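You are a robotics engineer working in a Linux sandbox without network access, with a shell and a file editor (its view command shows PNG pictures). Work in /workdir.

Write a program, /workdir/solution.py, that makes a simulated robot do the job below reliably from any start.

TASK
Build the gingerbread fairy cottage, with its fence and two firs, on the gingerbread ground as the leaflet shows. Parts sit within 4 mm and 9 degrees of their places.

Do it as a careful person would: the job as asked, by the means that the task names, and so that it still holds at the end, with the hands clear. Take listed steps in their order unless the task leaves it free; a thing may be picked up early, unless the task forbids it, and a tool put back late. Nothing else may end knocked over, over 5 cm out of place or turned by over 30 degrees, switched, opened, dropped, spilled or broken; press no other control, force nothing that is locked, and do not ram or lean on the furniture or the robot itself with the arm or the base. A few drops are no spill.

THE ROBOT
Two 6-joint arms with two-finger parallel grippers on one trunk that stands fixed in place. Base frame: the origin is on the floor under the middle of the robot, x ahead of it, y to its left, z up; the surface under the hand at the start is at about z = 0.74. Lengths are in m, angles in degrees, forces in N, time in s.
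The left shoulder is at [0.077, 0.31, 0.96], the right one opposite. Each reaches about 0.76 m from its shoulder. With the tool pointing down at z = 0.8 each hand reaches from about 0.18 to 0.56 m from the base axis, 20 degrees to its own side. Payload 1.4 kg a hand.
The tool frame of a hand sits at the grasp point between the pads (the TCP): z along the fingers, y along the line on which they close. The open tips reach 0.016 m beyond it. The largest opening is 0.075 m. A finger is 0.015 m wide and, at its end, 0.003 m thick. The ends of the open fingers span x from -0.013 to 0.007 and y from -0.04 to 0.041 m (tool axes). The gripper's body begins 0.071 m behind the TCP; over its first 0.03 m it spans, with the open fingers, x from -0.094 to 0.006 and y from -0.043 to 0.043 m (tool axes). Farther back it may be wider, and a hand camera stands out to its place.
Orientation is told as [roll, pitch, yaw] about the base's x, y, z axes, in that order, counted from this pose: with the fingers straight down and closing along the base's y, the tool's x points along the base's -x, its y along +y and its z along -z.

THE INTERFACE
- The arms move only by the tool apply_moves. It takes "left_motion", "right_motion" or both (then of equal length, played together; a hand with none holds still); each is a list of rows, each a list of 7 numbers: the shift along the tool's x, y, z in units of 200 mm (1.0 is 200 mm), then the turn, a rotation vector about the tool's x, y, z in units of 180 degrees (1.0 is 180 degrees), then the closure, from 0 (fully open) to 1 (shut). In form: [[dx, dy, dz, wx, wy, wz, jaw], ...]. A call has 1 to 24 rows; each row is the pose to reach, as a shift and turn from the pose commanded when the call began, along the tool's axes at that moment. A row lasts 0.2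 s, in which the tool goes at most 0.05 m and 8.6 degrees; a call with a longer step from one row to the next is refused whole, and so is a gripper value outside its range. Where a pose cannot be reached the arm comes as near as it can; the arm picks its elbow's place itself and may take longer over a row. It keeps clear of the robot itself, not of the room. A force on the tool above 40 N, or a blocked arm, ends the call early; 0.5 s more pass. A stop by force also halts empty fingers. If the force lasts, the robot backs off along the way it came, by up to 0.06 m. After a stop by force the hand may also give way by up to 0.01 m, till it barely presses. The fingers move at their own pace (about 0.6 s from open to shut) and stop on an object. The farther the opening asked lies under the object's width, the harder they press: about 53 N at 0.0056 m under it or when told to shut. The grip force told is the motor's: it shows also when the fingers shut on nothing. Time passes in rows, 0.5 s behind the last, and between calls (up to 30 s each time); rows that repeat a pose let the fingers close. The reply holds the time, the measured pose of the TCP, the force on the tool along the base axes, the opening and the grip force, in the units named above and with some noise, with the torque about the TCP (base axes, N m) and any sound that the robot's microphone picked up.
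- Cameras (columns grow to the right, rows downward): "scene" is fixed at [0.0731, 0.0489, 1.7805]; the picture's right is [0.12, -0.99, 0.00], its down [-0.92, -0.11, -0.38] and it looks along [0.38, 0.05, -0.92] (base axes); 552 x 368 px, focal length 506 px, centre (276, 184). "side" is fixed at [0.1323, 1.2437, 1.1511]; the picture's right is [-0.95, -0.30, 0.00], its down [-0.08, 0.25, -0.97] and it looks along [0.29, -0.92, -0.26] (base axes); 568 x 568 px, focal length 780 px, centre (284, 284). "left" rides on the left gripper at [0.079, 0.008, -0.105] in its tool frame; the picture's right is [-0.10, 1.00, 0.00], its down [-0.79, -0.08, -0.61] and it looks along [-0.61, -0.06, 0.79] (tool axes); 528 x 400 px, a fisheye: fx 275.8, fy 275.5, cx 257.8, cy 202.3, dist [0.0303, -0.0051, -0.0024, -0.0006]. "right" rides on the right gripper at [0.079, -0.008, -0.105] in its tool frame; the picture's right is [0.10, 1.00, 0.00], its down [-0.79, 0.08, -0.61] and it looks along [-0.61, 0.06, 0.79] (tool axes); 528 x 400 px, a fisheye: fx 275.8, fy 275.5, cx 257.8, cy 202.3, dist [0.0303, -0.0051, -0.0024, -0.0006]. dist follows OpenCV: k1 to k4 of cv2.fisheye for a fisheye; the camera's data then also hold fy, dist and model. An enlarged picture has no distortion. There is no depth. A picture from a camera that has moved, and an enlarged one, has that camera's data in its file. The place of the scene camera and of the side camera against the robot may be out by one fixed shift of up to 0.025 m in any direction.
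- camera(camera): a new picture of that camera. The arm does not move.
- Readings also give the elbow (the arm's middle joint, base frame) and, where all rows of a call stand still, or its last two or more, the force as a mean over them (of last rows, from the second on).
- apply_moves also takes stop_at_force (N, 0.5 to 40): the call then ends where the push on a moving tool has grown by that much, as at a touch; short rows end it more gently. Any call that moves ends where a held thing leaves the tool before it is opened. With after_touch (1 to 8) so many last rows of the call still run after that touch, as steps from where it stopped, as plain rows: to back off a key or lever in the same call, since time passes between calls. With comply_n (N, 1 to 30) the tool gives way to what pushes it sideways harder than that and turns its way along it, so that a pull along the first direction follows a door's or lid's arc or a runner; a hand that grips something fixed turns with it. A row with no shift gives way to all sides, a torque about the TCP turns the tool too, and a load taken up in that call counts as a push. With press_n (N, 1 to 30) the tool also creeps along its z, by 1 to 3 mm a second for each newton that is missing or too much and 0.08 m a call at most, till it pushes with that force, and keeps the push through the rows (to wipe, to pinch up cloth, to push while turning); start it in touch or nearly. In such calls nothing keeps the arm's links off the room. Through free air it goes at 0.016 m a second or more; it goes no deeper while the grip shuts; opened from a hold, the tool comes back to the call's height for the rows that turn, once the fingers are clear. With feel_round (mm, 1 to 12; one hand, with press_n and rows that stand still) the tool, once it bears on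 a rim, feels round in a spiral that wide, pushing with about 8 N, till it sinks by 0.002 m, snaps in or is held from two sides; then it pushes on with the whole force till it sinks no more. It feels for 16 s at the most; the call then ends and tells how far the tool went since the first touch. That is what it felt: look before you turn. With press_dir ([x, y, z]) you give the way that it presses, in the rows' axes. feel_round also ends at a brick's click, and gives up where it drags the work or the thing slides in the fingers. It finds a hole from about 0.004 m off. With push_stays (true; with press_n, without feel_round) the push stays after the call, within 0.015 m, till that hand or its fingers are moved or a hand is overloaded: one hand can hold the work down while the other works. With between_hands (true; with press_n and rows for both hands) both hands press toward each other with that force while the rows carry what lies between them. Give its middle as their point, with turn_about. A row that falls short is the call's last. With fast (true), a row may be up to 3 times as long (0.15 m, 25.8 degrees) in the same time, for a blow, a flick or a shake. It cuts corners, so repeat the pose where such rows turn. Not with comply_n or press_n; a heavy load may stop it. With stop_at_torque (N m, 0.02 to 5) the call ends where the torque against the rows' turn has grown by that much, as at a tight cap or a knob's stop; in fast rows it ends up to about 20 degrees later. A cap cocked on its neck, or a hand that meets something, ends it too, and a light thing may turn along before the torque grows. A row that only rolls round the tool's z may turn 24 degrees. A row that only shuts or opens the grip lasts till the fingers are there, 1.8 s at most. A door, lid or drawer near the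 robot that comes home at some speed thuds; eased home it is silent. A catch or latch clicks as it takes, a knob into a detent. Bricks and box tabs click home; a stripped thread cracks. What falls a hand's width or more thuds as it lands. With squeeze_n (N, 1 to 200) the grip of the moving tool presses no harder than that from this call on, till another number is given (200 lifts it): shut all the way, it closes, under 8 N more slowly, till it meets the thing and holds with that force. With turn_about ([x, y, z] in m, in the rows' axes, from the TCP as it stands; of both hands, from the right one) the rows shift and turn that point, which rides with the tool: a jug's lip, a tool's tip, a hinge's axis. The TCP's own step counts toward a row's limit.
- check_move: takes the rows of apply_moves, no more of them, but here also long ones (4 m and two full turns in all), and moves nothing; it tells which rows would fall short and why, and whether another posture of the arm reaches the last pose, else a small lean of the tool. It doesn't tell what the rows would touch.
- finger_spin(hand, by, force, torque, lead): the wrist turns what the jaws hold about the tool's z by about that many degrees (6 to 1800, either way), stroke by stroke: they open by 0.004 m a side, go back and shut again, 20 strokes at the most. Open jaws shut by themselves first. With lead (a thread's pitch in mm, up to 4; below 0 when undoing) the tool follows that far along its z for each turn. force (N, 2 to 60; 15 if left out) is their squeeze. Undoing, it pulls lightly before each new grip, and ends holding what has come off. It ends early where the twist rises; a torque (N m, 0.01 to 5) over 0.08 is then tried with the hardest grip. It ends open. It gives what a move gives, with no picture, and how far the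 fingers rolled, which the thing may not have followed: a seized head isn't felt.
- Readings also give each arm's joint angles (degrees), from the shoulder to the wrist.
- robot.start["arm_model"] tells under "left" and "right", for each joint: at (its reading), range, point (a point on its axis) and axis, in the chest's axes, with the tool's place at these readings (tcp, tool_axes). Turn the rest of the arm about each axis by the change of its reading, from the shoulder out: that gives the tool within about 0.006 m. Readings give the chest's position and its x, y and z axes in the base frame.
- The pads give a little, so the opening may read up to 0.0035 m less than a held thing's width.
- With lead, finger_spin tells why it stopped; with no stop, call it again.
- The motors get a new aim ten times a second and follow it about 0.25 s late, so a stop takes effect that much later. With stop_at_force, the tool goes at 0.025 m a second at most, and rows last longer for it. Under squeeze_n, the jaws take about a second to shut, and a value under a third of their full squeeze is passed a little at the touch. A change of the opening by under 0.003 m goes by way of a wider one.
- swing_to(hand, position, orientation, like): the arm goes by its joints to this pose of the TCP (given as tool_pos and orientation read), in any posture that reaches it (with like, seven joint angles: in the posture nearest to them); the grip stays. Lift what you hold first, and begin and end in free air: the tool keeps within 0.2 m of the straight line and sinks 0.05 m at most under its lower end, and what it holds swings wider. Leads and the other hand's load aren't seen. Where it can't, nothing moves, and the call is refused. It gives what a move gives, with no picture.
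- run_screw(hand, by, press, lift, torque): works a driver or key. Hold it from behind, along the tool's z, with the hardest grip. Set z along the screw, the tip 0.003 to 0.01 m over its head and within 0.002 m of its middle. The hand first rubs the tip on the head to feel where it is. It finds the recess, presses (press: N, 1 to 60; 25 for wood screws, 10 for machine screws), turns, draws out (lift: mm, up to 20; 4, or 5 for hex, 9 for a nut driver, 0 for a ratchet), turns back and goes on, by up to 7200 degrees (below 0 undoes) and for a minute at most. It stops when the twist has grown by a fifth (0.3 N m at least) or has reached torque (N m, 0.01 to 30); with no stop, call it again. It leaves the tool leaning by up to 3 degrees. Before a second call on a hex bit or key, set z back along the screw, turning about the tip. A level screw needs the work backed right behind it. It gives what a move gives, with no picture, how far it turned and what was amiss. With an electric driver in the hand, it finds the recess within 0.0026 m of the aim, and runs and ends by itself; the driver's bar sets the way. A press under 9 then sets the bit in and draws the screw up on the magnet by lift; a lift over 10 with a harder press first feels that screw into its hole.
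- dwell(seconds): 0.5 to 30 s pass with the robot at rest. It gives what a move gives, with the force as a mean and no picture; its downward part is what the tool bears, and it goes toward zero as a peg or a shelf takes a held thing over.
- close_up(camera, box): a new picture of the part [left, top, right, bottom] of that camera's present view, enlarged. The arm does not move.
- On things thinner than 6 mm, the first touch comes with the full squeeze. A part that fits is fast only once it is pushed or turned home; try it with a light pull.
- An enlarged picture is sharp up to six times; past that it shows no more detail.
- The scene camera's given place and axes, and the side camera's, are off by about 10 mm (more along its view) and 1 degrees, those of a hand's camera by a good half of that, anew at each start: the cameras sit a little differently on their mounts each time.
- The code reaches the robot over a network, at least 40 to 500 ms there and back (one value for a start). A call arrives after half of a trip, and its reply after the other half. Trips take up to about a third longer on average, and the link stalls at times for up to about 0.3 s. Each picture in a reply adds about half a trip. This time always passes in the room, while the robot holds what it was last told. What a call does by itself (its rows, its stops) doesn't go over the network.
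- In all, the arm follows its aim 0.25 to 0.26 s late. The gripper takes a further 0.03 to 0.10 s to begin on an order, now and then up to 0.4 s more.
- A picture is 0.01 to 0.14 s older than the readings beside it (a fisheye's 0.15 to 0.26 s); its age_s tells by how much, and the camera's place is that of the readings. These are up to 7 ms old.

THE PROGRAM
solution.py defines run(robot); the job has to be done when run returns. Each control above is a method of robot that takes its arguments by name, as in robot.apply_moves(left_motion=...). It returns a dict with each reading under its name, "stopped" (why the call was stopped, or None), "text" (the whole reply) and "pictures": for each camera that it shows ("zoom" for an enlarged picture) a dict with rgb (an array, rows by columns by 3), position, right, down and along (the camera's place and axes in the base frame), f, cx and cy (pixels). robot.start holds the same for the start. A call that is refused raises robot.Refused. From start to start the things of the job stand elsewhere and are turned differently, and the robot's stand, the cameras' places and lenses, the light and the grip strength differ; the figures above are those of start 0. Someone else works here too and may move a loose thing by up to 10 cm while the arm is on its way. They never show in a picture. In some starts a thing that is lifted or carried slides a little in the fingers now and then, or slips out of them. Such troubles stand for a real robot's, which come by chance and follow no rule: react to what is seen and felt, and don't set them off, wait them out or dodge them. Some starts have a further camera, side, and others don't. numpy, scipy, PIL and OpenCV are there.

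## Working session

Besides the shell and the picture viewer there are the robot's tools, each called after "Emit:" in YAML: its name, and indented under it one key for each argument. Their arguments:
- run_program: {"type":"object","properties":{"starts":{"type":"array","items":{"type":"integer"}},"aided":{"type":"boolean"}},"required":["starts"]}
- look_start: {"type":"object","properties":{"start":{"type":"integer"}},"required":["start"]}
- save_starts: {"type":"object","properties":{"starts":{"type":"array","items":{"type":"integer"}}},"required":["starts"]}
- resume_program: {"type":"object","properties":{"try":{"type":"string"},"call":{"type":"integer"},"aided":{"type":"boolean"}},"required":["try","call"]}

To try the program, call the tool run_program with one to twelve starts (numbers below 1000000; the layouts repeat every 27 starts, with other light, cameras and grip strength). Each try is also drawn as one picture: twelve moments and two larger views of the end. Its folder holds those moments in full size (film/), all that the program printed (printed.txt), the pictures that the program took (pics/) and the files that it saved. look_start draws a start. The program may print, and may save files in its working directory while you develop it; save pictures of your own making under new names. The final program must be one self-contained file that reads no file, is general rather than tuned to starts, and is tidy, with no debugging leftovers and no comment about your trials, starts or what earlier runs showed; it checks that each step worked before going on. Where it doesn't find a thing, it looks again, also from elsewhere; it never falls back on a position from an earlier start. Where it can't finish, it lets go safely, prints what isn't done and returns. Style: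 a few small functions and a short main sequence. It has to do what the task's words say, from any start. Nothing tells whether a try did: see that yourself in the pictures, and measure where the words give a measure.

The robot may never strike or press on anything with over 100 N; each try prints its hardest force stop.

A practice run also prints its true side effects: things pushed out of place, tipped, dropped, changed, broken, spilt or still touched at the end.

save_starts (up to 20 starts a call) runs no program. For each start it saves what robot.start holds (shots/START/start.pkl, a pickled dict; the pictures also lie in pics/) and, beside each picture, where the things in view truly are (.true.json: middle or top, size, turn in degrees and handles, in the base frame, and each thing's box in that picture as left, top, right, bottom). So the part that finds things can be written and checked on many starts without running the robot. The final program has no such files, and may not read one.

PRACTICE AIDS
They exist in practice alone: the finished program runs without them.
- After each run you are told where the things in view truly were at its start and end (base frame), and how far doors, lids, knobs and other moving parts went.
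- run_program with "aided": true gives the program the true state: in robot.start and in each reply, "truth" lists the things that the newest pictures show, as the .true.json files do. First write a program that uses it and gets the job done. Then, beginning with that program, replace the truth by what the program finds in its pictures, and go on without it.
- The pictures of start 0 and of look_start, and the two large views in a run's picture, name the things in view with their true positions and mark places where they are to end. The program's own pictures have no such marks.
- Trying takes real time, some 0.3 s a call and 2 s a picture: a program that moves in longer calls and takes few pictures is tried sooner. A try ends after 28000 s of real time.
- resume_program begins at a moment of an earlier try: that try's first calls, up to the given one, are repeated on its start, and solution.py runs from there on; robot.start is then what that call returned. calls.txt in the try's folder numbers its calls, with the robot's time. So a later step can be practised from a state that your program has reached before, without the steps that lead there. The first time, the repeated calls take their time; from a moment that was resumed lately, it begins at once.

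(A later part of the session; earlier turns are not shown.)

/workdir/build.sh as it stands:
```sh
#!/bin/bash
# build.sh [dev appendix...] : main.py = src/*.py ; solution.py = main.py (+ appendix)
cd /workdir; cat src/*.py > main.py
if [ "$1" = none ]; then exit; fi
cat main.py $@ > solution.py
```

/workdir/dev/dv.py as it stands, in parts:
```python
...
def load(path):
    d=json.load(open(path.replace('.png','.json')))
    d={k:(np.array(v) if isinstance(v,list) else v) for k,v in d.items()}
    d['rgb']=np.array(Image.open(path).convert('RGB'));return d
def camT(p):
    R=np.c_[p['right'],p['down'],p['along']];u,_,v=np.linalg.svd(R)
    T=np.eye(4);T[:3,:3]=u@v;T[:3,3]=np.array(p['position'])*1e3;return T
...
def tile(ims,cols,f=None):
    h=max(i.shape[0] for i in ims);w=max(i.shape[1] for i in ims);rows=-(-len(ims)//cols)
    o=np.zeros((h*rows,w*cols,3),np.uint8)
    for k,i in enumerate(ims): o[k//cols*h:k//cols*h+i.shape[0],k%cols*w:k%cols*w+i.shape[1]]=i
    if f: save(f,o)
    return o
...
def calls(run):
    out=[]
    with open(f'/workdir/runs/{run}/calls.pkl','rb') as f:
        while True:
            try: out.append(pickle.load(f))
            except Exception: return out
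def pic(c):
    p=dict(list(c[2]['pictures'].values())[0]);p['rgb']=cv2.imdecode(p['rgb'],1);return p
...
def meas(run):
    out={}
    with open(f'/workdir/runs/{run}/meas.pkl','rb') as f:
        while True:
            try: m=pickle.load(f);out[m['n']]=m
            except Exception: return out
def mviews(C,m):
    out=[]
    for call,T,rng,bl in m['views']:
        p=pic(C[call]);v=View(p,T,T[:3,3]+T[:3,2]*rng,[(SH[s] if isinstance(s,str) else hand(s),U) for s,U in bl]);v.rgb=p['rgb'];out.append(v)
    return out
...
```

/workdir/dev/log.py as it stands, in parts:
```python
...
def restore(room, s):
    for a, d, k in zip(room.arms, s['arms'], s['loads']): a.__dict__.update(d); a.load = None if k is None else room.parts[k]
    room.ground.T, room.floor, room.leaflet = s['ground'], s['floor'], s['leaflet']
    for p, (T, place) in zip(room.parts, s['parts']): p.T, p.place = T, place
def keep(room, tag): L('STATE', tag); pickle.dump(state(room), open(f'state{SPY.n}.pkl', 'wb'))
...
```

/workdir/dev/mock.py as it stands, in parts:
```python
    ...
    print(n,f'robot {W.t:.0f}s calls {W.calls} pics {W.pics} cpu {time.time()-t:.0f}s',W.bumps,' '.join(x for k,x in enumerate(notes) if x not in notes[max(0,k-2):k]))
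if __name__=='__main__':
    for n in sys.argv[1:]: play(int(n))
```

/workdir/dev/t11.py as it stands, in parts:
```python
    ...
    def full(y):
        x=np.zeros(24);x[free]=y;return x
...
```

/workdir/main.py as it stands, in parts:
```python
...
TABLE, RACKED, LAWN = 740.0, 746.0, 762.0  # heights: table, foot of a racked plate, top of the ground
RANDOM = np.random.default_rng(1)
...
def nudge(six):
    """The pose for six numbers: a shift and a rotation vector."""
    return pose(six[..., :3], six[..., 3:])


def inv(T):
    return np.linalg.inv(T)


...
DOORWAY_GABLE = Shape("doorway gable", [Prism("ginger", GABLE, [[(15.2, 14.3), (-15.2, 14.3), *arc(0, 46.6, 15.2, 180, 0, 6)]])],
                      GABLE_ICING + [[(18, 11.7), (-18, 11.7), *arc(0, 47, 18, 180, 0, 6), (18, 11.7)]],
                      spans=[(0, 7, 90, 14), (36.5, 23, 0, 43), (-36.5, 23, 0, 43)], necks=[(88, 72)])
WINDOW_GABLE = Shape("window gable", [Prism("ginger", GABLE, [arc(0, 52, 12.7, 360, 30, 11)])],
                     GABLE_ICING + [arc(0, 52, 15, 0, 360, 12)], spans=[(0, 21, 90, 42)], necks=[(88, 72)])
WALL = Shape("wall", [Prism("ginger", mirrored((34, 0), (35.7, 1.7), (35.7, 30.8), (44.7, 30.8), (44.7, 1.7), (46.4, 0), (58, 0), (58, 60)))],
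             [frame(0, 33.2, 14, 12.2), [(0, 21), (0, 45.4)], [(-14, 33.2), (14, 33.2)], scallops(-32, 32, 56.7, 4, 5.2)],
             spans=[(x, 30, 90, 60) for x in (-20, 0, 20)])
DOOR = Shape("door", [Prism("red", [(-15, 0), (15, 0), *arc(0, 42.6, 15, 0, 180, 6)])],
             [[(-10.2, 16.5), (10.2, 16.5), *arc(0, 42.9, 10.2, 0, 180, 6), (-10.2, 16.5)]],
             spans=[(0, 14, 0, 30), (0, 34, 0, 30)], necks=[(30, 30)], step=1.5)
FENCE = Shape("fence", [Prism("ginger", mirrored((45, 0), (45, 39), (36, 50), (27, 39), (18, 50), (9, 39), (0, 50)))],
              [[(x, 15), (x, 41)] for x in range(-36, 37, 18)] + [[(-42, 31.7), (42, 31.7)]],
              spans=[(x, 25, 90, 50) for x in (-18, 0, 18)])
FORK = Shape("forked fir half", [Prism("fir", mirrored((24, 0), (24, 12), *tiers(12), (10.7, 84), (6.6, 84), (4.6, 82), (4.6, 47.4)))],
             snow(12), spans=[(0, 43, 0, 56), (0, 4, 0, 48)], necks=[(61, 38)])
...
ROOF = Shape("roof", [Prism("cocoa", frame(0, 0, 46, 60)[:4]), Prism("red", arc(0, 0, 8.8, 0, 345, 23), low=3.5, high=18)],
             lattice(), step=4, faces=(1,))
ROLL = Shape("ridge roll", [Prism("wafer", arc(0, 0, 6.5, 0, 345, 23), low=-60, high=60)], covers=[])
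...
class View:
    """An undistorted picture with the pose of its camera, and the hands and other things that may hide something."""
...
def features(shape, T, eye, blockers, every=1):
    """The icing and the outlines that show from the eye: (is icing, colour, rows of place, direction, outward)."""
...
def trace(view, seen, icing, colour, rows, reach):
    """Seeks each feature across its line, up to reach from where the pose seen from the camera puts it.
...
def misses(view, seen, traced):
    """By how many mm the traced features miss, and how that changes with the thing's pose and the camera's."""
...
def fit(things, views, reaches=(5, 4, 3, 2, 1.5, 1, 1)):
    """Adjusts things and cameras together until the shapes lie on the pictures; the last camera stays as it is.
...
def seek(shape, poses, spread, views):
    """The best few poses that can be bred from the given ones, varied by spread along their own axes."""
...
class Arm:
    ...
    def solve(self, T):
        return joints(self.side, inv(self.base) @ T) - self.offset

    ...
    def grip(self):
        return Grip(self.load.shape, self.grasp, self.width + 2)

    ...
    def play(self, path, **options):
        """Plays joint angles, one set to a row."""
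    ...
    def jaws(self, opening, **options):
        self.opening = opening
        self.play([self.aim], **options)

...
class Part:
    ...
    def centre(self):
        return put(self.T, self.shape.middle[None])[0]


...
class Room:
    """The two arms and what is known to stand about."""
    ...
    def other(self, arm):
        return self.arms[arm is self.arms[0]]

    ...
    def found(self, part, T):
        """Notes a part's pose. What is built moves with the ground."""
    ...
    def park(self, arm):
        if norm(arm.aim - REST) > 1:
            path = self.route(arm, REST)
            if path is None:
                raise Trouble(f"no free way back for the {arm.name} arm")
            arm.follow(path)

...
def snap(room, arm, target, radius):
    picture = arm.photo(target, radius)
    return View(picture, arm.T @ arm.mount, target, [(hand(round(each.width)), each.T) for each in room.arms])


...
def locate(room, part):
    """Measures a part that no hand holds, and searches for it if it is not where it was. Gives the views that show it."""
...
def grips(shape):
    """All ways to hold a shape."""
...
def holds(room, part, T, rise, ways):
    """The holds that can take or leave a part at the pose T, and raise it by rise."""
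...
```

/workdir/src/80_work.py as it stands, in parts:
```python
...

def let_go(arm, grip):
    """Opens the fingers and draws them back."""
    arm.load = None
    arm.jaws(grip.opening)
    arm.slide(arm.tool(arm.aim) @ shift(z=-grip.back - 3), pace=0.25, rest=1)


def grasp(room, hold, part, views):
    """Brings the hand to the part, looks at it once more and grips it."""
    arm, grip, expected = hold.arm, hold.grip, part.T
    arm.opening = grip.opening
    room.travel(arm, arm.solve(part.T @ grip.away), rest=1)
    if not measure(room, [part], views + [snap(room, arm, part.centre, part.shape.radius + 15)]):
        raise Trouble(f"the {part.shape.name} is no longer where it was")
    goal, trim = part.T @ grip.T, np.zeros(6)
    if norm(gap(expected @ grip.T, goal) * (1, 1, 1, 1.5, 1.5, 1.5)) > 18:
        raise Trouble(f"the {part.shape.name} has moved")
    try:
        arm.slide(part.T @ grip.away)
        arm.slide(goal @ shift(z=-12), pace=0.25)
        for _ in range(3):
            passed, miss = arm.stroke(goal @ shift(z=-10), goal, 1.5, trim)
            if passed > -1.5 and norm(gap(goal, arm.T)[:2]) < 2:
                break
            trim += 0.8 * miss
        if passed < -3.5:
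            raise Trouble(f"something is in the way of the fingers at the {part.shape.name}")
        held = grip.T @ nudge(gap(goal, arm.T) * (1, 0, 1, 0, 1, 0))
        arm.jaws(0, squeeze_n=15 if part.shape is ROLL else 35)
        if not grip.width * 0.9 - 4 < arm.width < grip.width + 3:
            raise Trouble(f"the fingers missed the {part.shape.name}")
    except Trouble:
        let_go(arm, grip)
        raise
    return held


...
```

View /workdir/v/a.png

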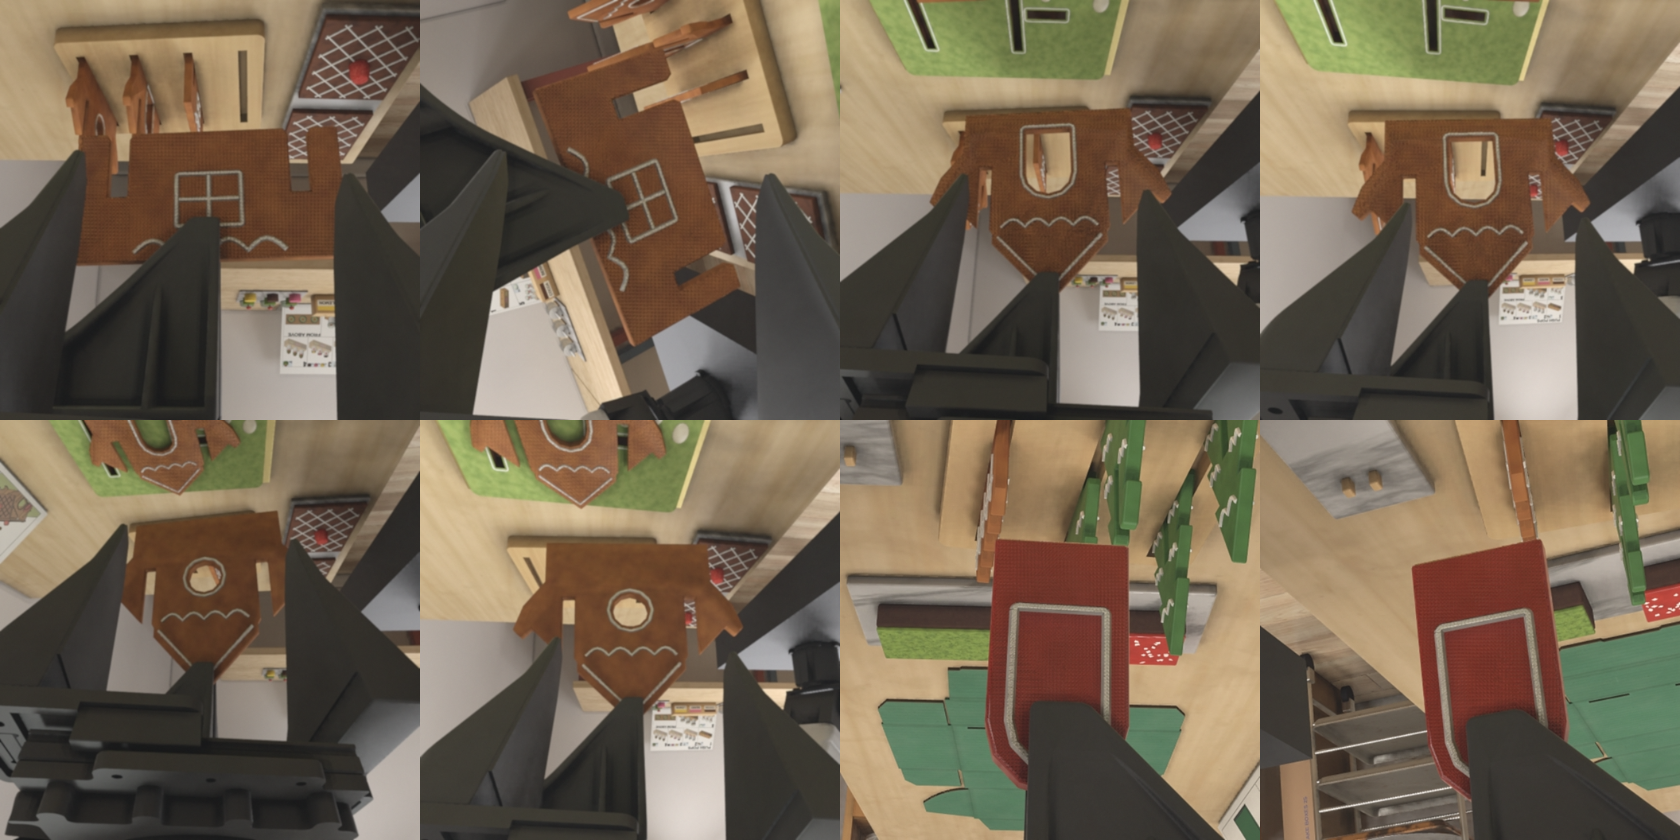

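```bash
cd /workdir/dev; cat > t24.py <<'E'
from dv import *
C=calls('011_start7');ims=[]
for i in range(63,84):
    name,kw,d=C[i]
    if 'left_width' in d: print(i,name,d['t'],d['left_width'],d['left_finger_force'],d['right_width'],[k for k in d if 'sound' in k or 'hear' in k])
    elif d['pictures'] and len(ims)<4: ims.append(cv2.resize(pic(C[i])['rgb'],(450,450)))
for i in range(70,100):
    if C[i][2]['pictures'] and len(ims)<8 and i>=84: ims.append(cv2.resize(pic(C[i])['rgb'],(450,450)))
print([t for t in C[-1][2]['truth'] if 'doorway' in t['name']])
tile(ims,4,'/workdir/v/a.png')
E
python3 t24.py
```

```text
64 apply_moves 164.7 0.0748 0.0 0.0751 []
66 apply_moves 166.1 0.0748 0.1 0.0751 []
67 apply_moves 167.5 0.0748 0.0 0.0751 []
68 apply_moves 170.5 0.0748 0.0 0.0751 []
69 apply_moves 171.9 0.0628 29.2 0.0751 []
70 apply_moves 173.5 0.057 30.4 0.0751 []
71 apply_moves 176.7 0.0549 30.4 0.0751 []
72 apply_moves 182.0 0.0549 30.7 0.0751 []
75 apply_moves 189.4 0.0549 30.0 0.0751 []
76 apply_moves 190.4 0.0549 30.5 0.0751 []
77 apply_moves 195.1 0.0549 29.9 0.0751 []
80 apply_moves 201.4 0.0549 30.3 0.0751 []
81 apply_moves 202.4 0.0549 30.1 0.0751 []
82 apply_moves 206.8 0.0549 30.5 0.0751 []
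[{'name': 'doorway gable', 'centre': [0.269, 0.462, 1.052], 'size': [0.156, 0.007, 0.13], 'yaw': -82.0, 'tilt': 15, 'foot_top_z': [0.978, 1.126]}]
```

View /workdir/v/a.png

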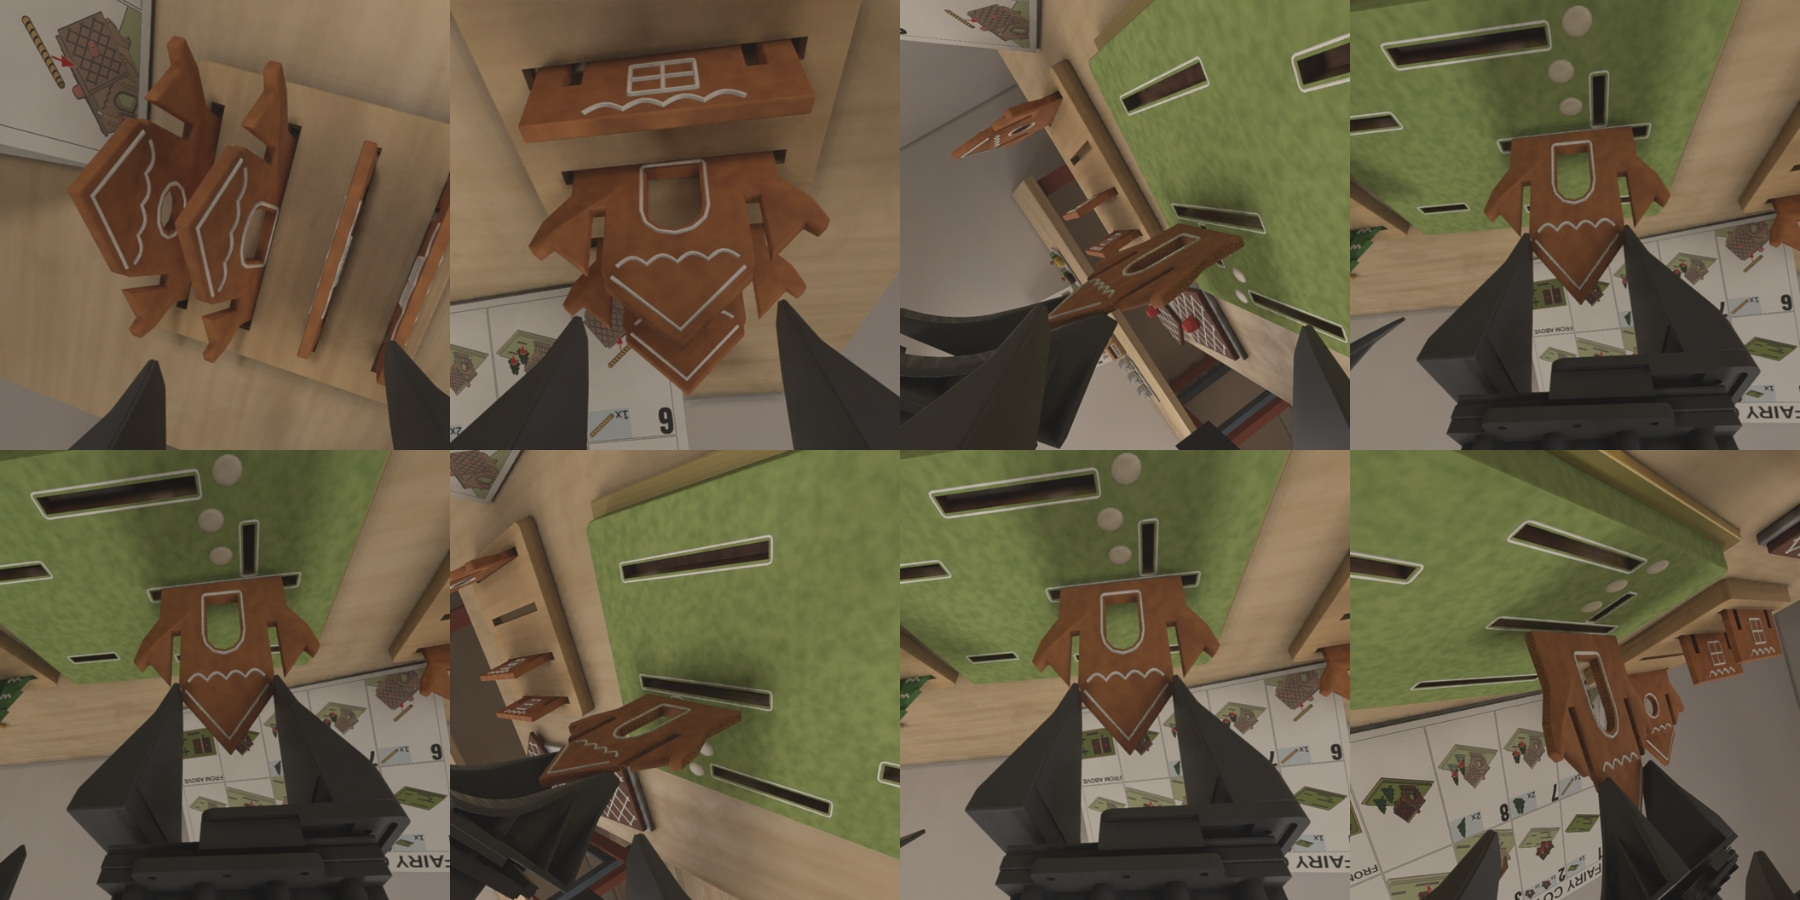

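```bash
cd /workdir
sed -i 's/squeeze_n=15 if part.shape is ROLL else 35/squeeze_n=SQUEEZE/' src/80_work.py
sed -i 's/^def let_go(arm, grip):/SQUEEZE = 4\n\n\ndef let_go(arm, grip):/' src/80_work.py
cat > dev/cheat.py <<'E'
def survey(room):
    things = {}
    for t in SPY.start['truth']: things[tuple(t['centre'])] = t
    for shape, T in map(truth_pose, things.values()):
        part = next((p for p in room.parts if p.shape is shape and p.T is None), None)
        if part: room.found(part, T)
    room.floor = LAWN + 10; keep(room, 'surveyed')
E
cat > dev/exp4.py <<'E'
def assemble(room):
    for shape, lo, hi in ((DOORWAY_GABLE, 0, 8), (WINDOW_GABLE, 70, 75), (FORK, 0, 8), (DOOR, 0, 8), (ROOF, 17, 19), (ROLL, 0, 20)):
        try:
            part = min((p for p in room.parts if p.shape is shape and p.T is not None), key=lambda p: p.centre[0])
            views = locate(room, part)
            hs = holds(room, part, part.T, 5, [g for g in grips(shape) if lo <= g.width <= hi])
            if not hs: print('no hold', shape.name); continue
            hold = min(hs, key=lambda h: h.cost + h.grip.cost); arm = hold.arm
            room.park(room.other(arm)); grasp(room, hold, part, views); out = f'{shape.name} {arm.width:.1f}:'
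            for F in (4, 7, 10, 13, 16, 20, 25):
                arm.play([arm.aim] * 14, squeeze_n=F); w, f = arm.width, SPY.last[arm.name + '_finger_force']
                arm.play([arm.aim] * 4, squeeze_n=4); out += f' {F}({f:.1f}) {w:.1f}/{arm.width:.1f}'
                if F in (7, 13, 25): snap(room, arm, part.centre, part.shape.radius)
            print(out); let_go(arm, hold.grip)
        except (Trouble, ValueError) as e: print(shape.name, e)
E
./build.sh dev/rec.py dev/log.py dev/cheat.py dev/exp4.py; python3 -c "import solution"; rm -f log.txt meas.pkl
```

```text
(no output)
```

Emit:
run_program:
  starts: [8]
  aided: true

```text
start 8: the program ran to its end; ended at 381 s after 161 calls; force stops 0; side effects: hut roof broken; picture: runs/012_start8/film.png
truly, at the start (base frame, m): gingerbread ground middle [0.476, 0.065, 0.751], turned -93.0 degrees; doorway gable middle [0.515, 0.381, 0.811], turned -100.0 degrees; window gable middle [0.564, 0.373, 0.811], turned -100.0 degrees; cottage door middle [0.476, -0.213, 0.775], turned -100.0 degrees; cottage fence middle [0.46, -0.308, 0.771], turned -100.0 degrees; cottage wall middle [0.412, 0.399, 0.776], turned -100.0 degrees; forked fir half middle [0.524, -0.231, 0.788], turned -100.0 degrees; pointed fir half middle [0.573, -0.239, 0.792], turned -100.0 degrees; cottage wall middle [0.461, 0.391, 0.776], turned -100.0 degrees; forked fir half middle [0.506, -0.333, 0.788], turned -100.0 degrees; pointed fir half middle [0.555, -0.342, 0.792], turned -100.0 degrees; cottage roof middle [0.284, 0.369, 0.76], turned -155.0 degrees; cottage roof middle [0.255, 0.217, 0.76], turned -176.0 degrees; wafer ridge roll middle [0.289, -0.143, 0.761], turned -78.0 degrees; moss brownie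 middle [0.338, -0.48, 0.758], turned -90.0 degrees; marble roof board middle [0.284, 0.331, 0.744], turned -91.0 degrees
truly, at the end (base frame, m): gingerbread ground middle [0.476, 0.065, 0.751], turned -93.0 degrees; doorway gable middle [0.527, 0.381, 0.809], turned -100.0 degrees; window gable middle [0.57, 0.373, 0.811], turned -100.0 degrees; cottage door middle [0.476, -0.212, 0.775], turned -100.0 degrees; cottage fence middle [0.46, -0.308, 0.771], turned -100.0 degrees; cottage wall middle [0.413, 0.399, 0.776], turned -100.0 degrees; forked fir half middle [0.524, -0.231, 0.788], turned -100.0 degrees; pointed fir half middle [0.573, -0.239, 0.792], turned -100.0 degrees; cottage wall middle [0.462, 0.391, 0.776], turned -100.0 degrees; forked fir half middle [0.506, -0.332, 0.788], turned -100.0 degrees; pointed fir half middle [0.556, -0.342, 0.792], turned -100.0 degrees; cottage roof middle [0.284, 0.369, 0.76], turned -155.0 degrees; cottage roof middle [0.255, 0.216, 0.76], turned -176.0 degrees; wafer ridge roll middle [0.289, -0.143, 0.761], turned -78.0 degrees; moss brownie middle [0.338, -0.48, 0.758], turned -90.0 degrees; marble roof board middle [0.284, 0.331, 0.744], turned -91.0 degrees
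doorway gable 6.7: 4(5.5) 6.7/6.7 7(6.1) 6.7/6.7 10(11.0) 5.3/5.7 13(9.9) 5.6/5.7 16(15.8) 5.1/5.7 20(20.3) 5.3/5.8 25(20.6) 4.8/5.3
window gable the left arm was stopped: stopped in row 3 (left hand): the held thing left the tool; the commanded pose is now the measured one
forked fir half 5.9: 4(8.4) 5.9/5.9 7(7.9) 5.9/5.9 10(8.3) 5.9/5.9 13(11.0) 5.8/6.0 16(15.5) 6.0/5.8 20(19.7) 5.9/6.2 25(21.0) 5.7/6.1
door 5.9: 4(6.0) 6.0/6.0 7(5.7) 6.0/6.0 10(6.5) 6.0/6.0 13(10.2) 5.9/5.8 16(15.0) 5.3/5.8 20(20.4) 5.0/6.0 25(22.7) 5.3/5.8
roof 17.6: 4(3.8) 17.6/17.6 7(4.9) 17.5/17.5 10(9.1) 17.0/17.4 13(10.5) 16.8/17.3 16(14.0) 17.0/17.3 20(17.7) 16.3/17.0 25(20.8) 15.5/16.1
ridge roll the ridge roll has moved
end t=381 calls=161 cpu=41 built=0
```

```bash
cd /workdir/dev; grep -v STATE ../runs/012_start8/log.txt | cut -c1-170 | tail -32; cat > t24.py <<'E'
from dv import *
C=calls('012_start8');ims=[]
for i,(name,kw,d) in enumerate(C):
    if name=='close_up' and C[i-1][1].get('squeeze_n')==4 : ims.append(cv2.resize(pic(C[i])['rgb'],(440,440)));print(i,end=' ')
    if 58<i<85 and 'left_width' in d: print(i,kw.get('squeeze_n'),d['left_width'],d['left_finger_force'],d['stopped'])
tile(ims,6,'/workdir/v/a.png')
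E
python3 t24.py
```

```text
  33     97 cpu  30 [(array([-0. ,  0.7,  0.1,  0.9,  0.5,  0.6]), array([ -6.2,  -1.1, -12.2,  -0.7,  -0.2,  -0. ])), (array([-0.1,  0.6,  0.2, -1.9, -0.8, -3.7]), array
  35    100 cpu  30 measure True [35] doorway gable [0.69] moved [-2.8 -1.2 -0.   0.   0.  -0.3]
  37    106 cpu  32 measure True [35, 37] doorway gable [0.69 0.89] moved [ 0.2 -1.2  1.5 -0.3 -0.1  0. ]
  40    113 cpu  32   stroke passed 1.4 tool [-0.2  1.   1.4 -0.   0.1  0.3] F [-0.9, -0.9, 0.5]
  41    115 cpu  32   jaws 0 -> 6.7 5.4
  59    155 cpu  32   jaws 22 -> 22.6 0.1
  62    160 cpu  33 measure True [62] window gable [0.63] moved [-3.7 -1.1 -0.7 -0.7 -0.  -0.2]
  64    164 cpu  34 measure True [62, 64] window gable [0.63 0.69] moved [-1.3  0.6  0.6  0.3  0.1  0. ]
  67    171 cpu  34   stroke passed -0.6 tool [-1.1  0.4 -0.6  0.2 -0.   0.1] F [-2.3, -0.3, 0.6]
  68    173 cpu  34   jaws 0 -> 62.9 3.8
  74    184 cpu  34 measure True [74] forked fir half [0.61] moved [-1.7 -0.9 -1.7  0.7  0.5 -0.6]
  77    192 cpu  35 measure True [74, 77] forked fir half [0.62 0.74] moved [ 1.4 -0.   1.6 -0.6 -0.4  0.2]
  80    200 cpu  35   stroke passed 3.5 tool [-1.7  0.1  3.5  0.  -0.1  0.1] F [-1.4, -0.1, -0.7]
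  81    202 cpu  35   jaws 0 -> 5.9 7.9
  99    242 cpu  35   jaws 22 -> 21.9 0.1
 102    248 cpu  36 measure True [102] door [0.77] moved [-1.7 -3.3 -1.1 -0.2  0.  -0.3]
 104    254 cpu  38 measure True [102, 104] door [0.77 0.83] moved [-1.1 -0.3  0.7  0.2  0.4 -0. ]
 107    261 cpu  38   stroke passed 3.9 tool [ 0.9 -0.4  3.9  0.1  0.4  0.1] F [0.5, -0.2, 0.2]
 108    264 cpu  38   jaws 0 -> 5.9 5.3
 126    303 cpu  38   jaws 22 -> 21.6 0.1
 129    309 cpu  38 measure True [129] roof [0.75] moved [ 4.3 -1.5  1.8  0.5 -0.7  0.1]
 132    317 cpu  39 measure True [129, 132] roof [0.76 0.79] moved [-0.5 -2.  -0.4 -0.3  0.1 -0.3]
 135    324 cpu  39   stroke passed 2.0 tool [ 0.5  0.7  2.   0.   0.3 -0.1] F [-0.2, 0.3, 0.3]
 136    326 cpu  39   jaws 0 -> 17.6 3.8
 154    366 cpu  40   jaws 33 -> 33.2 0.0
 157    371 cpu  40 measure True [157] ridge roll [0.61] moved [-0.9  1.   3.2 -2.5 -5.4 -0.1]
 160    377 cpu  41 measure True [157, 160] ridge roll [0.83 0.84] moved [  0.2   0.7  -1.2 -12.9   2.7   0.4]
 161    381 cpu  41 end
46 51 58 59 None 0.0226 0.1 None
60 None 0.0226 0.1 None
61 None 0.0226 0.0 None
63 None 0.0747 0.1 None
65 None 0.0747 0.1 None
66 None 0.0747 0.1 None
67 None 0.0747 0.0 None
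68 4 0.0629 3.8 None
69 4 0.0628 3.2 None
70 4 0.0628 3.0 None
71 7 0.0498 0.1 stopped in row 3 (left hand): the held thing left the tool; the commanded pose is now the measured one
72 None 0.035 0.0 None
73 None 0.0001 9.4 None
75 None 0.0001 9.1 None
76 None 0.0001 8.8 None
78 None 0.0001 9.4 None
79 None 0.0001 9.5 None
80 None 0.0001 9.2 None
81 4 0.0001 8.4 None
82 4 0.0001 9.2 None
83 4 0.0001 9.0 None
84 7 0.0001 9.2 None
86 91 98 113 118 125 141 146 153 
```

View /workdir/v/a.png

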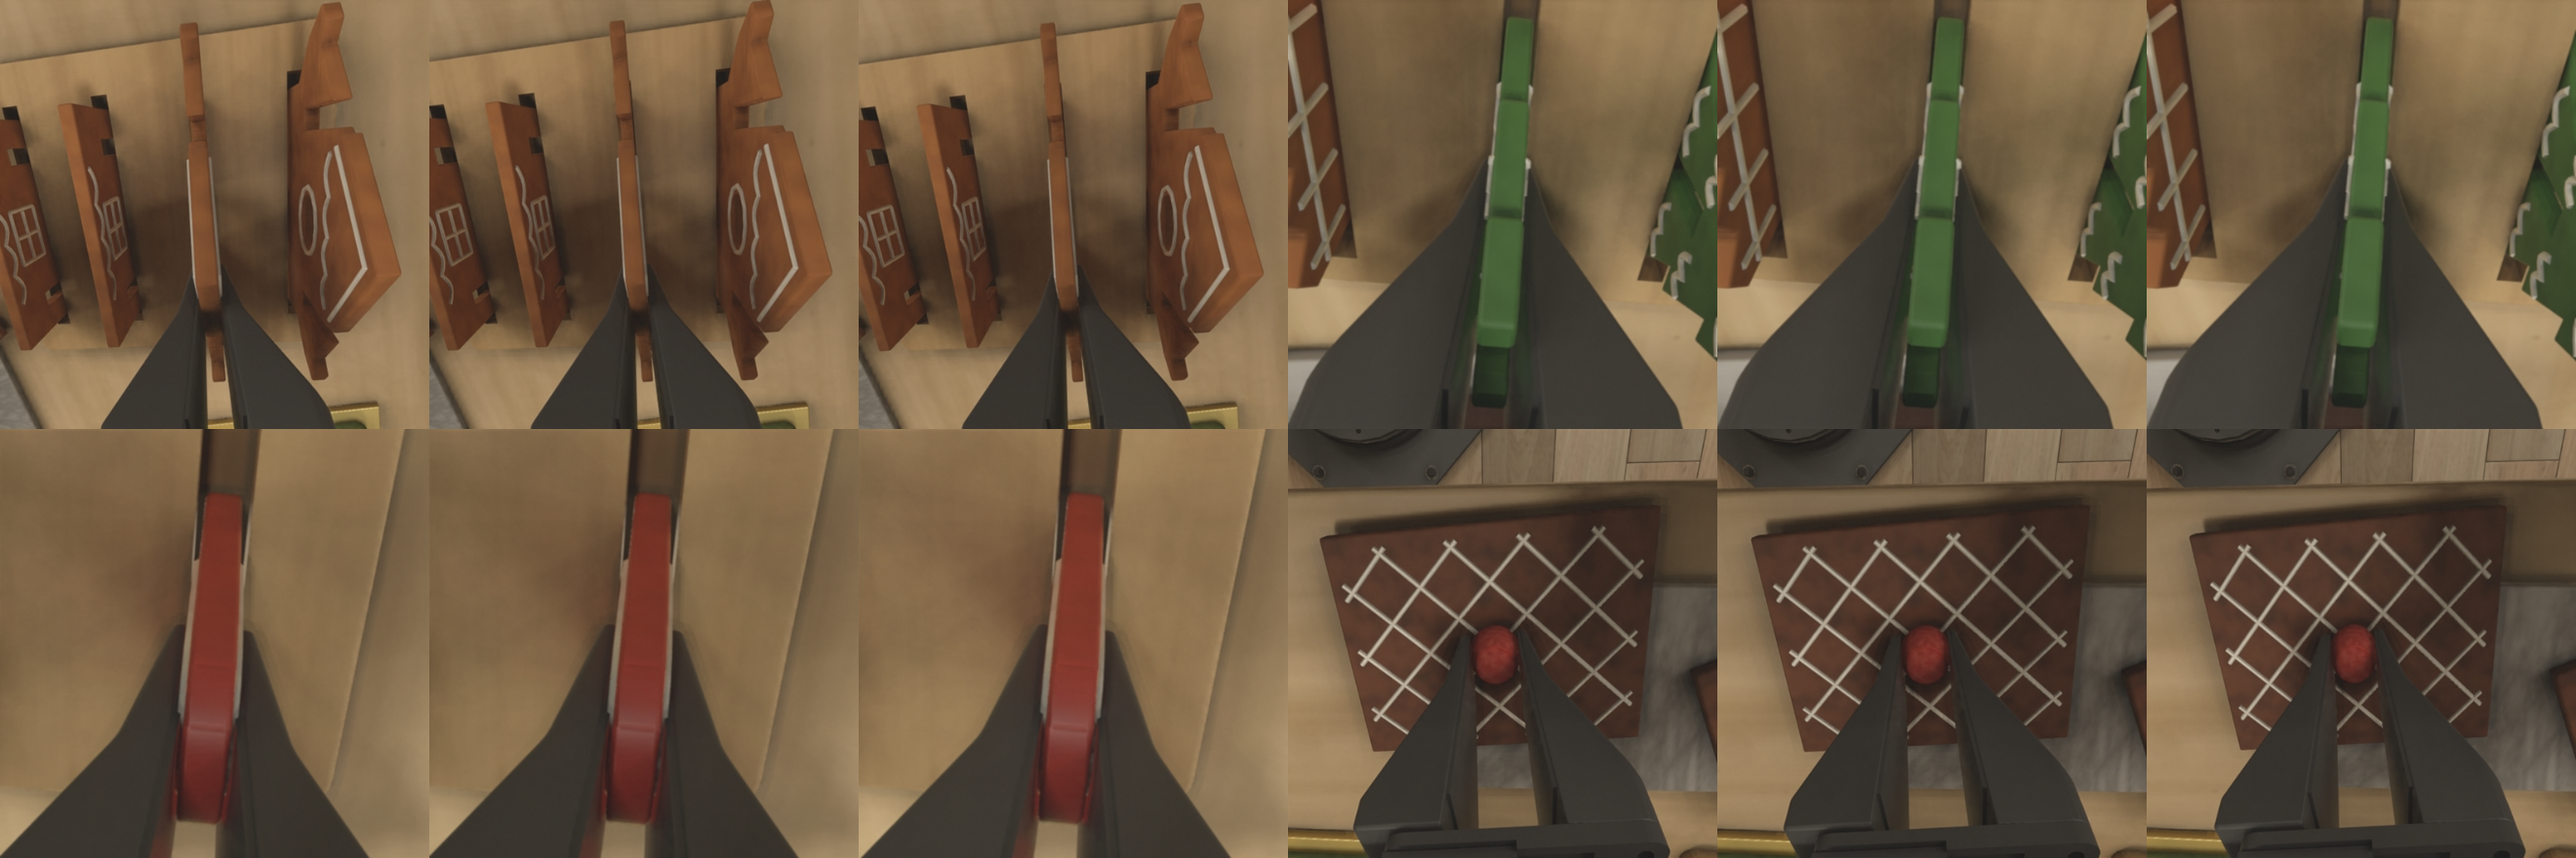

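```bash
cd /workdir/dev; cat > t24.py <<'E'
from dv import *
C=calls('012_start8');MS=meas('012_start8');m=MS[132];T=m['after'][0]
import copy
st=pickle.load(open('../runs/012_start8/state33.pkl','rb'))
v0=mviews(C,m)[-1];p0=pic(C[132])
for i in (129,132,141,146,153):
    p=pic(C[i]);U=v0.T@inv(camT(p0))@camT(p);v=View(p,U,T[:3,3],[]);best=[]
    T1=seek(ROOF,T@nudge(RANDOM.normal(size=(3000,6))*3),np.full(6,2.),[v])[0][0]
    T1=fit([(ROOF,T1,[6]*6)],[v])[0][0];x=np.zeros(2)
    G=features(ROOF,T1,U[:3,3],[(ROOF,T1)])[:1]
    t=np.concatenate([trace(v,inv(U)@T1,*g,2.5)[0] for g in G])
    for _ in range(6):
        tt=t.copy();tt[:,0]*=1+x[0];tt[:,1]*=1-x[0];tt[:,0]+=x[1]*t[:,1];tt[:,1]+=x[1]*t[:,0]
        mm,own,_=misses(v,inv(U)@T1,tt);J=np.c_[own,own[:,0]*t[:,0]-own[:,1]*t[:,1],own[:,0]*t[:,1]+own[:,1]*t[:,0]];w=1/(1+(mm/.5)**2)**2
        d=-np.linalg.solve((J.T*w)@J,(J.T*w)@mm);T1=T1@nudge(d[:6]);x+=d[6:]
    print(i,x*200,np.median(abs(mm)))
ims=[]
for i in (37,46,51,58,62):
    p=pic(C[i]);h=p['rgb'].shape[0];ims.append(cv2.resize(p['rgb'][:int(h*.75),int(h*.33):int(h*.62)] if i!=62 else p['rgb'][::1,::1],(260,672) if i!=62 else (672,672),interpolation=cv2.INTER_CUBIC))
tile([np.hstack(ims)],1,'/workdir/v/a.png')
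E
python3 t24.py
```

```text
129 [0.29 0.19] 0.02159180794377398
132 [-0.5   0.05] 0.022930046044313278
141 [2.7  0.02] 0.022922239269366457
146 [3.63 0.  ] 0.024251695044536076
153 [9.76 0.2 ] 0.02954531612917788
```

View /workdir/v/a.png

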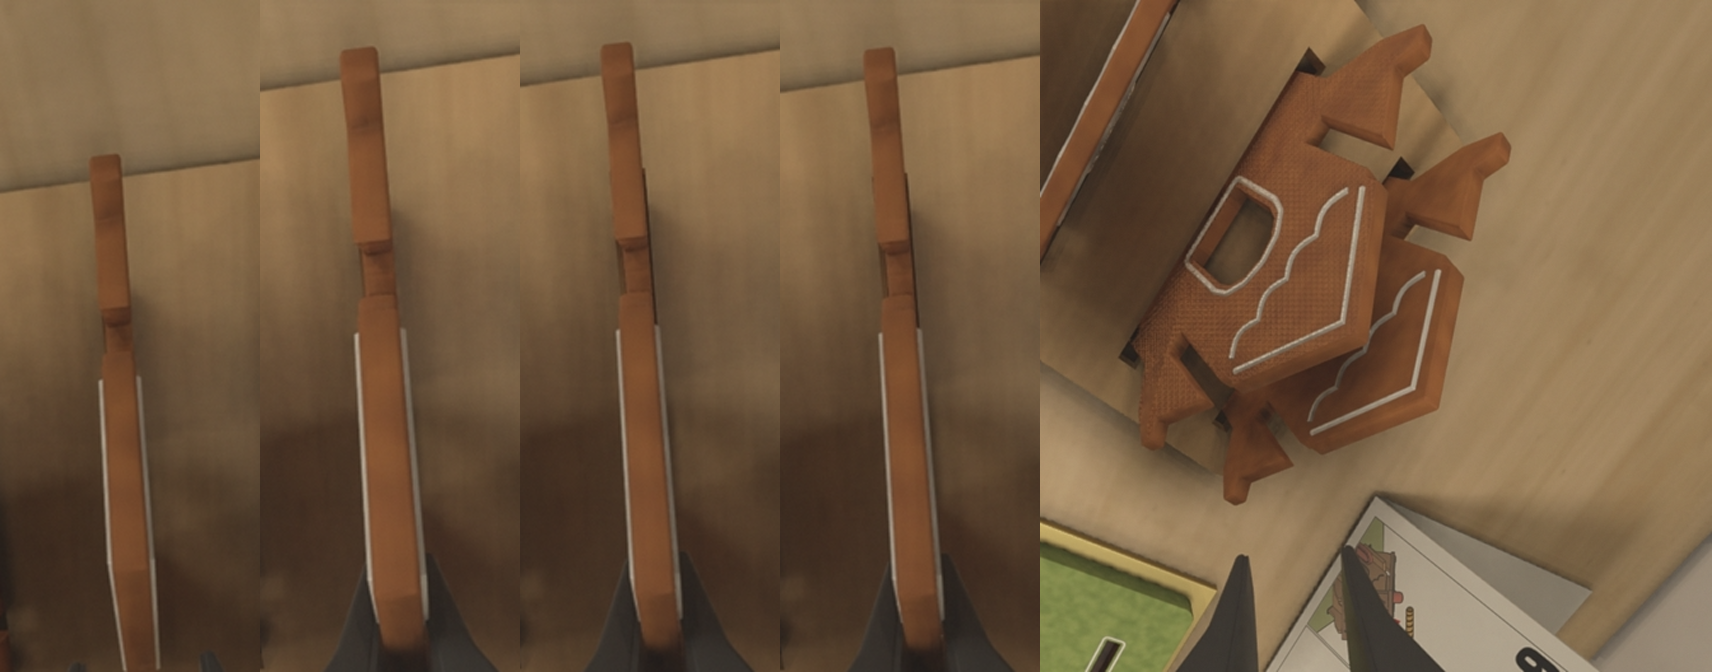

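```bash
cd /workdir; cat > dev/resume.py <<'E'
_s = pickle.load(open(f'/workdir/runs/{RESUME[0]}/state{RESUME[1]}.pkl', 'rb'))
_first = pickle.load(open(f'/workdir/runs/{RESUME[0]}/calls.pkl', 'rb'))[2]
_init2 = Room.__init__
def _init3(self, robot):
    robot.n = RESUME[1]
    robot.start = {**_first, **robot.start, 'truth': _first.get('truth'), 'pictures': {n: a['lens'] for n, a in zip(('left', 'right'), _s['arms'])}}
    _init2(self, robot); restore(self, _s)
Room.__init__ = _init3
def learn_arms(room): pass
if _s['parts'][0][0] is not None:
    def survey(room): pass
E
cat > dev/exp4.py <<'E'
def assemble(room):
    global SQUEEZE
    for shape, lo, hi, Fs in ((ROOF, 17, 19, (3, 6, 9, 12, 15)), (WALL, 0, 8, (3, 6, 9, 12, 15)), (FENCE, 0, 8, (3, 6, 9, 12, 15))):
        try:
            part = min((p for p in room.parts if p.shape is shape and p.T is not None), key=lambda p: p.centre[0]); SQUEEZE = 3
            views = locate(room, part)
            hs = holds(room, part, part.T, 5, [g for g in grips(shape) if lo <= g.width <= hi])
            hold = min(hs, key=lambda h: h.cost + h.grip.cost); arm = hold.arm; other = room.other(arm)
            room.park(other); grasp(room, hold, part, views); out = f'{shape.name} {arm.width:.1f}:'
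            for F in Fs:
                arm.jaws(0, squeeze_n=3); out += f' [{arm.width:.1f}]'
                arm.play([arm.aim] * 20, squeeze_n=F); w, f = arm.width, SPY.last[arm.name + '_finger_force']
                snap(room, arm, part.centre, part.shape.radius)
                arm.jaws(hold.grip.opening); arm.play([arm.aim] * 10); snap(room, arm, part.centre, part.shape.radius)
                out += f' {F}({f:.1f}) {w:.1f} #{SPY.n};'
            print(out); let_go(arm, hold.grip); locate(room, part)
        except (Trouble, ValueError) as e: print(shape.name, e)
E
echo "RESUME=('012_start8',33)" > dev/at.py
./build.sh dev/rec.py dev/log.py dev/at.py dev/resume.py dev/cheat.py dev/exp4.py; python3 -c "import solution"; rm -f log.txt meas.pkl; sed -n 30,36p runs/012_start8/calls.txt | cut -c1-120; ls runs/012_start8
```

```text
30 85.1 s close_up
31 91.1 s apply_moves
32 91.4 s close_up
33 96.8 s apply_moves
34 99.8 s apply_moves
35 100.1 s close_up
36 106.5 s apply_moves
calls.pkl
calls.txt
film
film.png
log.txt
meas.pkl
pics
printed.txt
solution.py
state33.pkl
```

Emit:
resume_program:
  try: "runs/012_start8"
  call: 33
  aided: true

```text
start 8: the program ran to its end; ended at 357 s after 131 calls; force stops 0; side effects: hut wall broken; picture: runs/013_start8/film.png
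truly, at the start (base frame, m): gingerbread ground middle [0.476, 0.065, 0.751], turned -93.0 degrees; doorway gable middle [0.515, 0.381, 0.811], turned -100.0 degrees; window gable middle [0.564, 0.373, 0.811], turned -100.0 degrees; cottage door middle [0.476, -0.213, 0.775], turned -100.0 degrees; cottage fence middle [0.46, -0.308, 0.771], turned -100.0 degrees; cottage wall middle [0.412, 0.399, 0.776], turned -100.0 degrees; forked fir half middle [0.524, -0.231, 0.788], turned -100.0 degrees; pointed fir half middle [0.573, -0.239, 0.792], turned -100.0 degrees; cottage wall middle [0.461, 0.391, 0.776], turned -100.0 degrees; forked fir half middle [0.506, -0.333, 0.788], turned -100.0 degrees; pointed fir half middle [0.555, -0.342, 0.792], turned -100.0 degrees; cottage roof middle [0.284, 0.369, 0.76], turned -155.0 degrees; cottage roof middle [0.255, 0.217, 0.76], turned -176.0 degrees; wafer ridge roll middle [0.289, -0.143, 0.761], turned -78.0 degrees; moss brownie middle [0.338, -0.48, 0.758], turned -90.0 degrees; marble roof board middle [0.284, 0.331, 0.744], turned -91.0 degrees
truly, at the end (base frame, m): gingerbread ground middle [0.476, 0.065, 0.751], turned -93.0 degrees; doorway gable middle [0.516, 0.381, 0.811], turned -100.0 degrees; window gable middle [0.565, 0.373, 0.811], turned -100.0 degrees; cottage door middle [0.478, -0.213, 0.775], turned -99.0 degrees; cottage fence middle [0.456, -0.309, 0.77], turned -99.0 degrees; cottage wall middle [0.421, 0.397, 0.774], turned -100.0 degrees; forked fir half middle [0.526, -0.231, 0.788], turned -99.0 degrees; pointed fir half middle [0.575, -0.24, 0.792], turned -99.0 degrees; cottage wall middle [0.461, 0.391, 0.776], turned -100.0 degrees; forked fir half middle [0.509, -0.334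, 0.788], turned -100.0 degrees; pointed fir half middle [0.558, -0.342, 0.792], turned -100.0 degrees; cottage roof middle [0.284, 0.369, 0.76], turned -155.0 degrees; cottage roof middle [0.255, 0.215, 0.76], turned -176.0 degrees; wafer ridge roll middle [0.289, -0.143, 0.761], turned -78.0 degrees; moss brownie middle [0.338, -0.48, 0.758], turned -90.0 degrees; marble roof board middle [0.284, 0.331, 0.744], turned -91.0 degrees
roof 17.4: [17.4] 3(5.5) 17.4 #50; [18.1] 6(8.5) 17.0 #56; [17.5] 9(9.4) 16.8 #62; [17.7] 12(9.0) 17.4 #68; [18.1] 15(10.7) 16.9 #74;
wall 5.6: [4.1] 3(7.1) 4.1 #92; [3.4] 6(23.1) 3.4 #98; [3.0] 9(8.3) 3.3 #104; [2.6] 12(9.1) 3.2 #110; [3.3] 15(15.4) 2.8 #116;
fence 6.1: [6.1] 3(6.0) 6.1 #135; [5.9] 6(4.4) 5.9 #141; [5.6] 9(5.7) 5.6 #147; [5.1] 12(10.7) 5.1 #153; [4.6] 15(15.6) 4.2 #159;
end t=357 calls=164 cpu=13 built=0
```

```bash
cd /workdir/dev; cat > t28.py <<'E'
from dv import *
def strips(run,ids,box=(.4,.6,.2,.65),h=330):
    C=calls(run);off=int(sys.argv[1]) if len(sys.argv)>1 else 0;ims=[]
    for i in ids:
        p=pic(C[i-off]);n=p['rgb'].shape[0];im=p['rgb'][int(n*box[2]):int(n*box[3]),int(n*box[0]):int(n*box[1])]
        im=cv2.resize(np.uint8(np.clip(im*1.3,0,255)),(int(h*im.shape[1]/im.shape[0]),h),interpolation=cv2.INTER_CUBIC);cv2.putText(im,str(i),(2,14),0,.5,(255,255,0));ims.append(im)
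    return ims
if __name__=='__main__':
    a=strips('013_start8',[i+d for i in(92,98,104,110,116) for d in(-3,0)]);b=strips('013_start8',[i+d for i in(135,141,147,153,159) for d in(-3,0)])
    tile(a+b,10,'/workdir/v/a.png')
    C=calls('013_start8')
    for i in list(range(84,100))+list(range(128,136)):
        n,kw,d=C[i-33];h='left' if i<120 else 'right'
        if n=='apply_moves': print(i,kw.get('squeeze_n'),len(kw[h+'_motion']),round(kw[h+'_motion'][0][6],2),d['t'],d[h+'_width'],d[h+'_finger_force'],end=' | ')
E
python3 t28.py 33
```

```text
84 None 3 0.71 193.5 0.022 0.1 | 85 None 12 0.71 196.7 0.022 0.1 | 86 3 1 1.0 198.6 0.0056 55.3 | 87 3 1 1.0 200.1 0.0041 6.7 | 88 3 20 1.0 205.0 0.0041 7.1 | 90 None 1 0.71 206.7 0.0218 0.1 | 91 None 10 0.71 209.6 0.0218 0.1 | 93 3 1 1.0 212.3 0.0034 23.3 | 94 6 20 1.0 217.2 0.0034 23.1 | 96 None 1 0.71 218.9 0.0224 0.0 | 97 None 10 0.71 221.8 0.0224 0.1 | 99 3 1 1.0 224.3 0.003 56.2 | 128 None 12 0.71 284.2 0.0222 0.2 | 129 3 1 1.0 286.7 0.0061 6.2 | 130 3 1 1.0 287.8 0.0061 6.2 | 131 3 20 1.0 292.6 0.0061 6.0 | 133 None 1 0.71 294.4 0.022 0.1 | 134 None 10 0.71 297.2 0.022 0.0 | 
```

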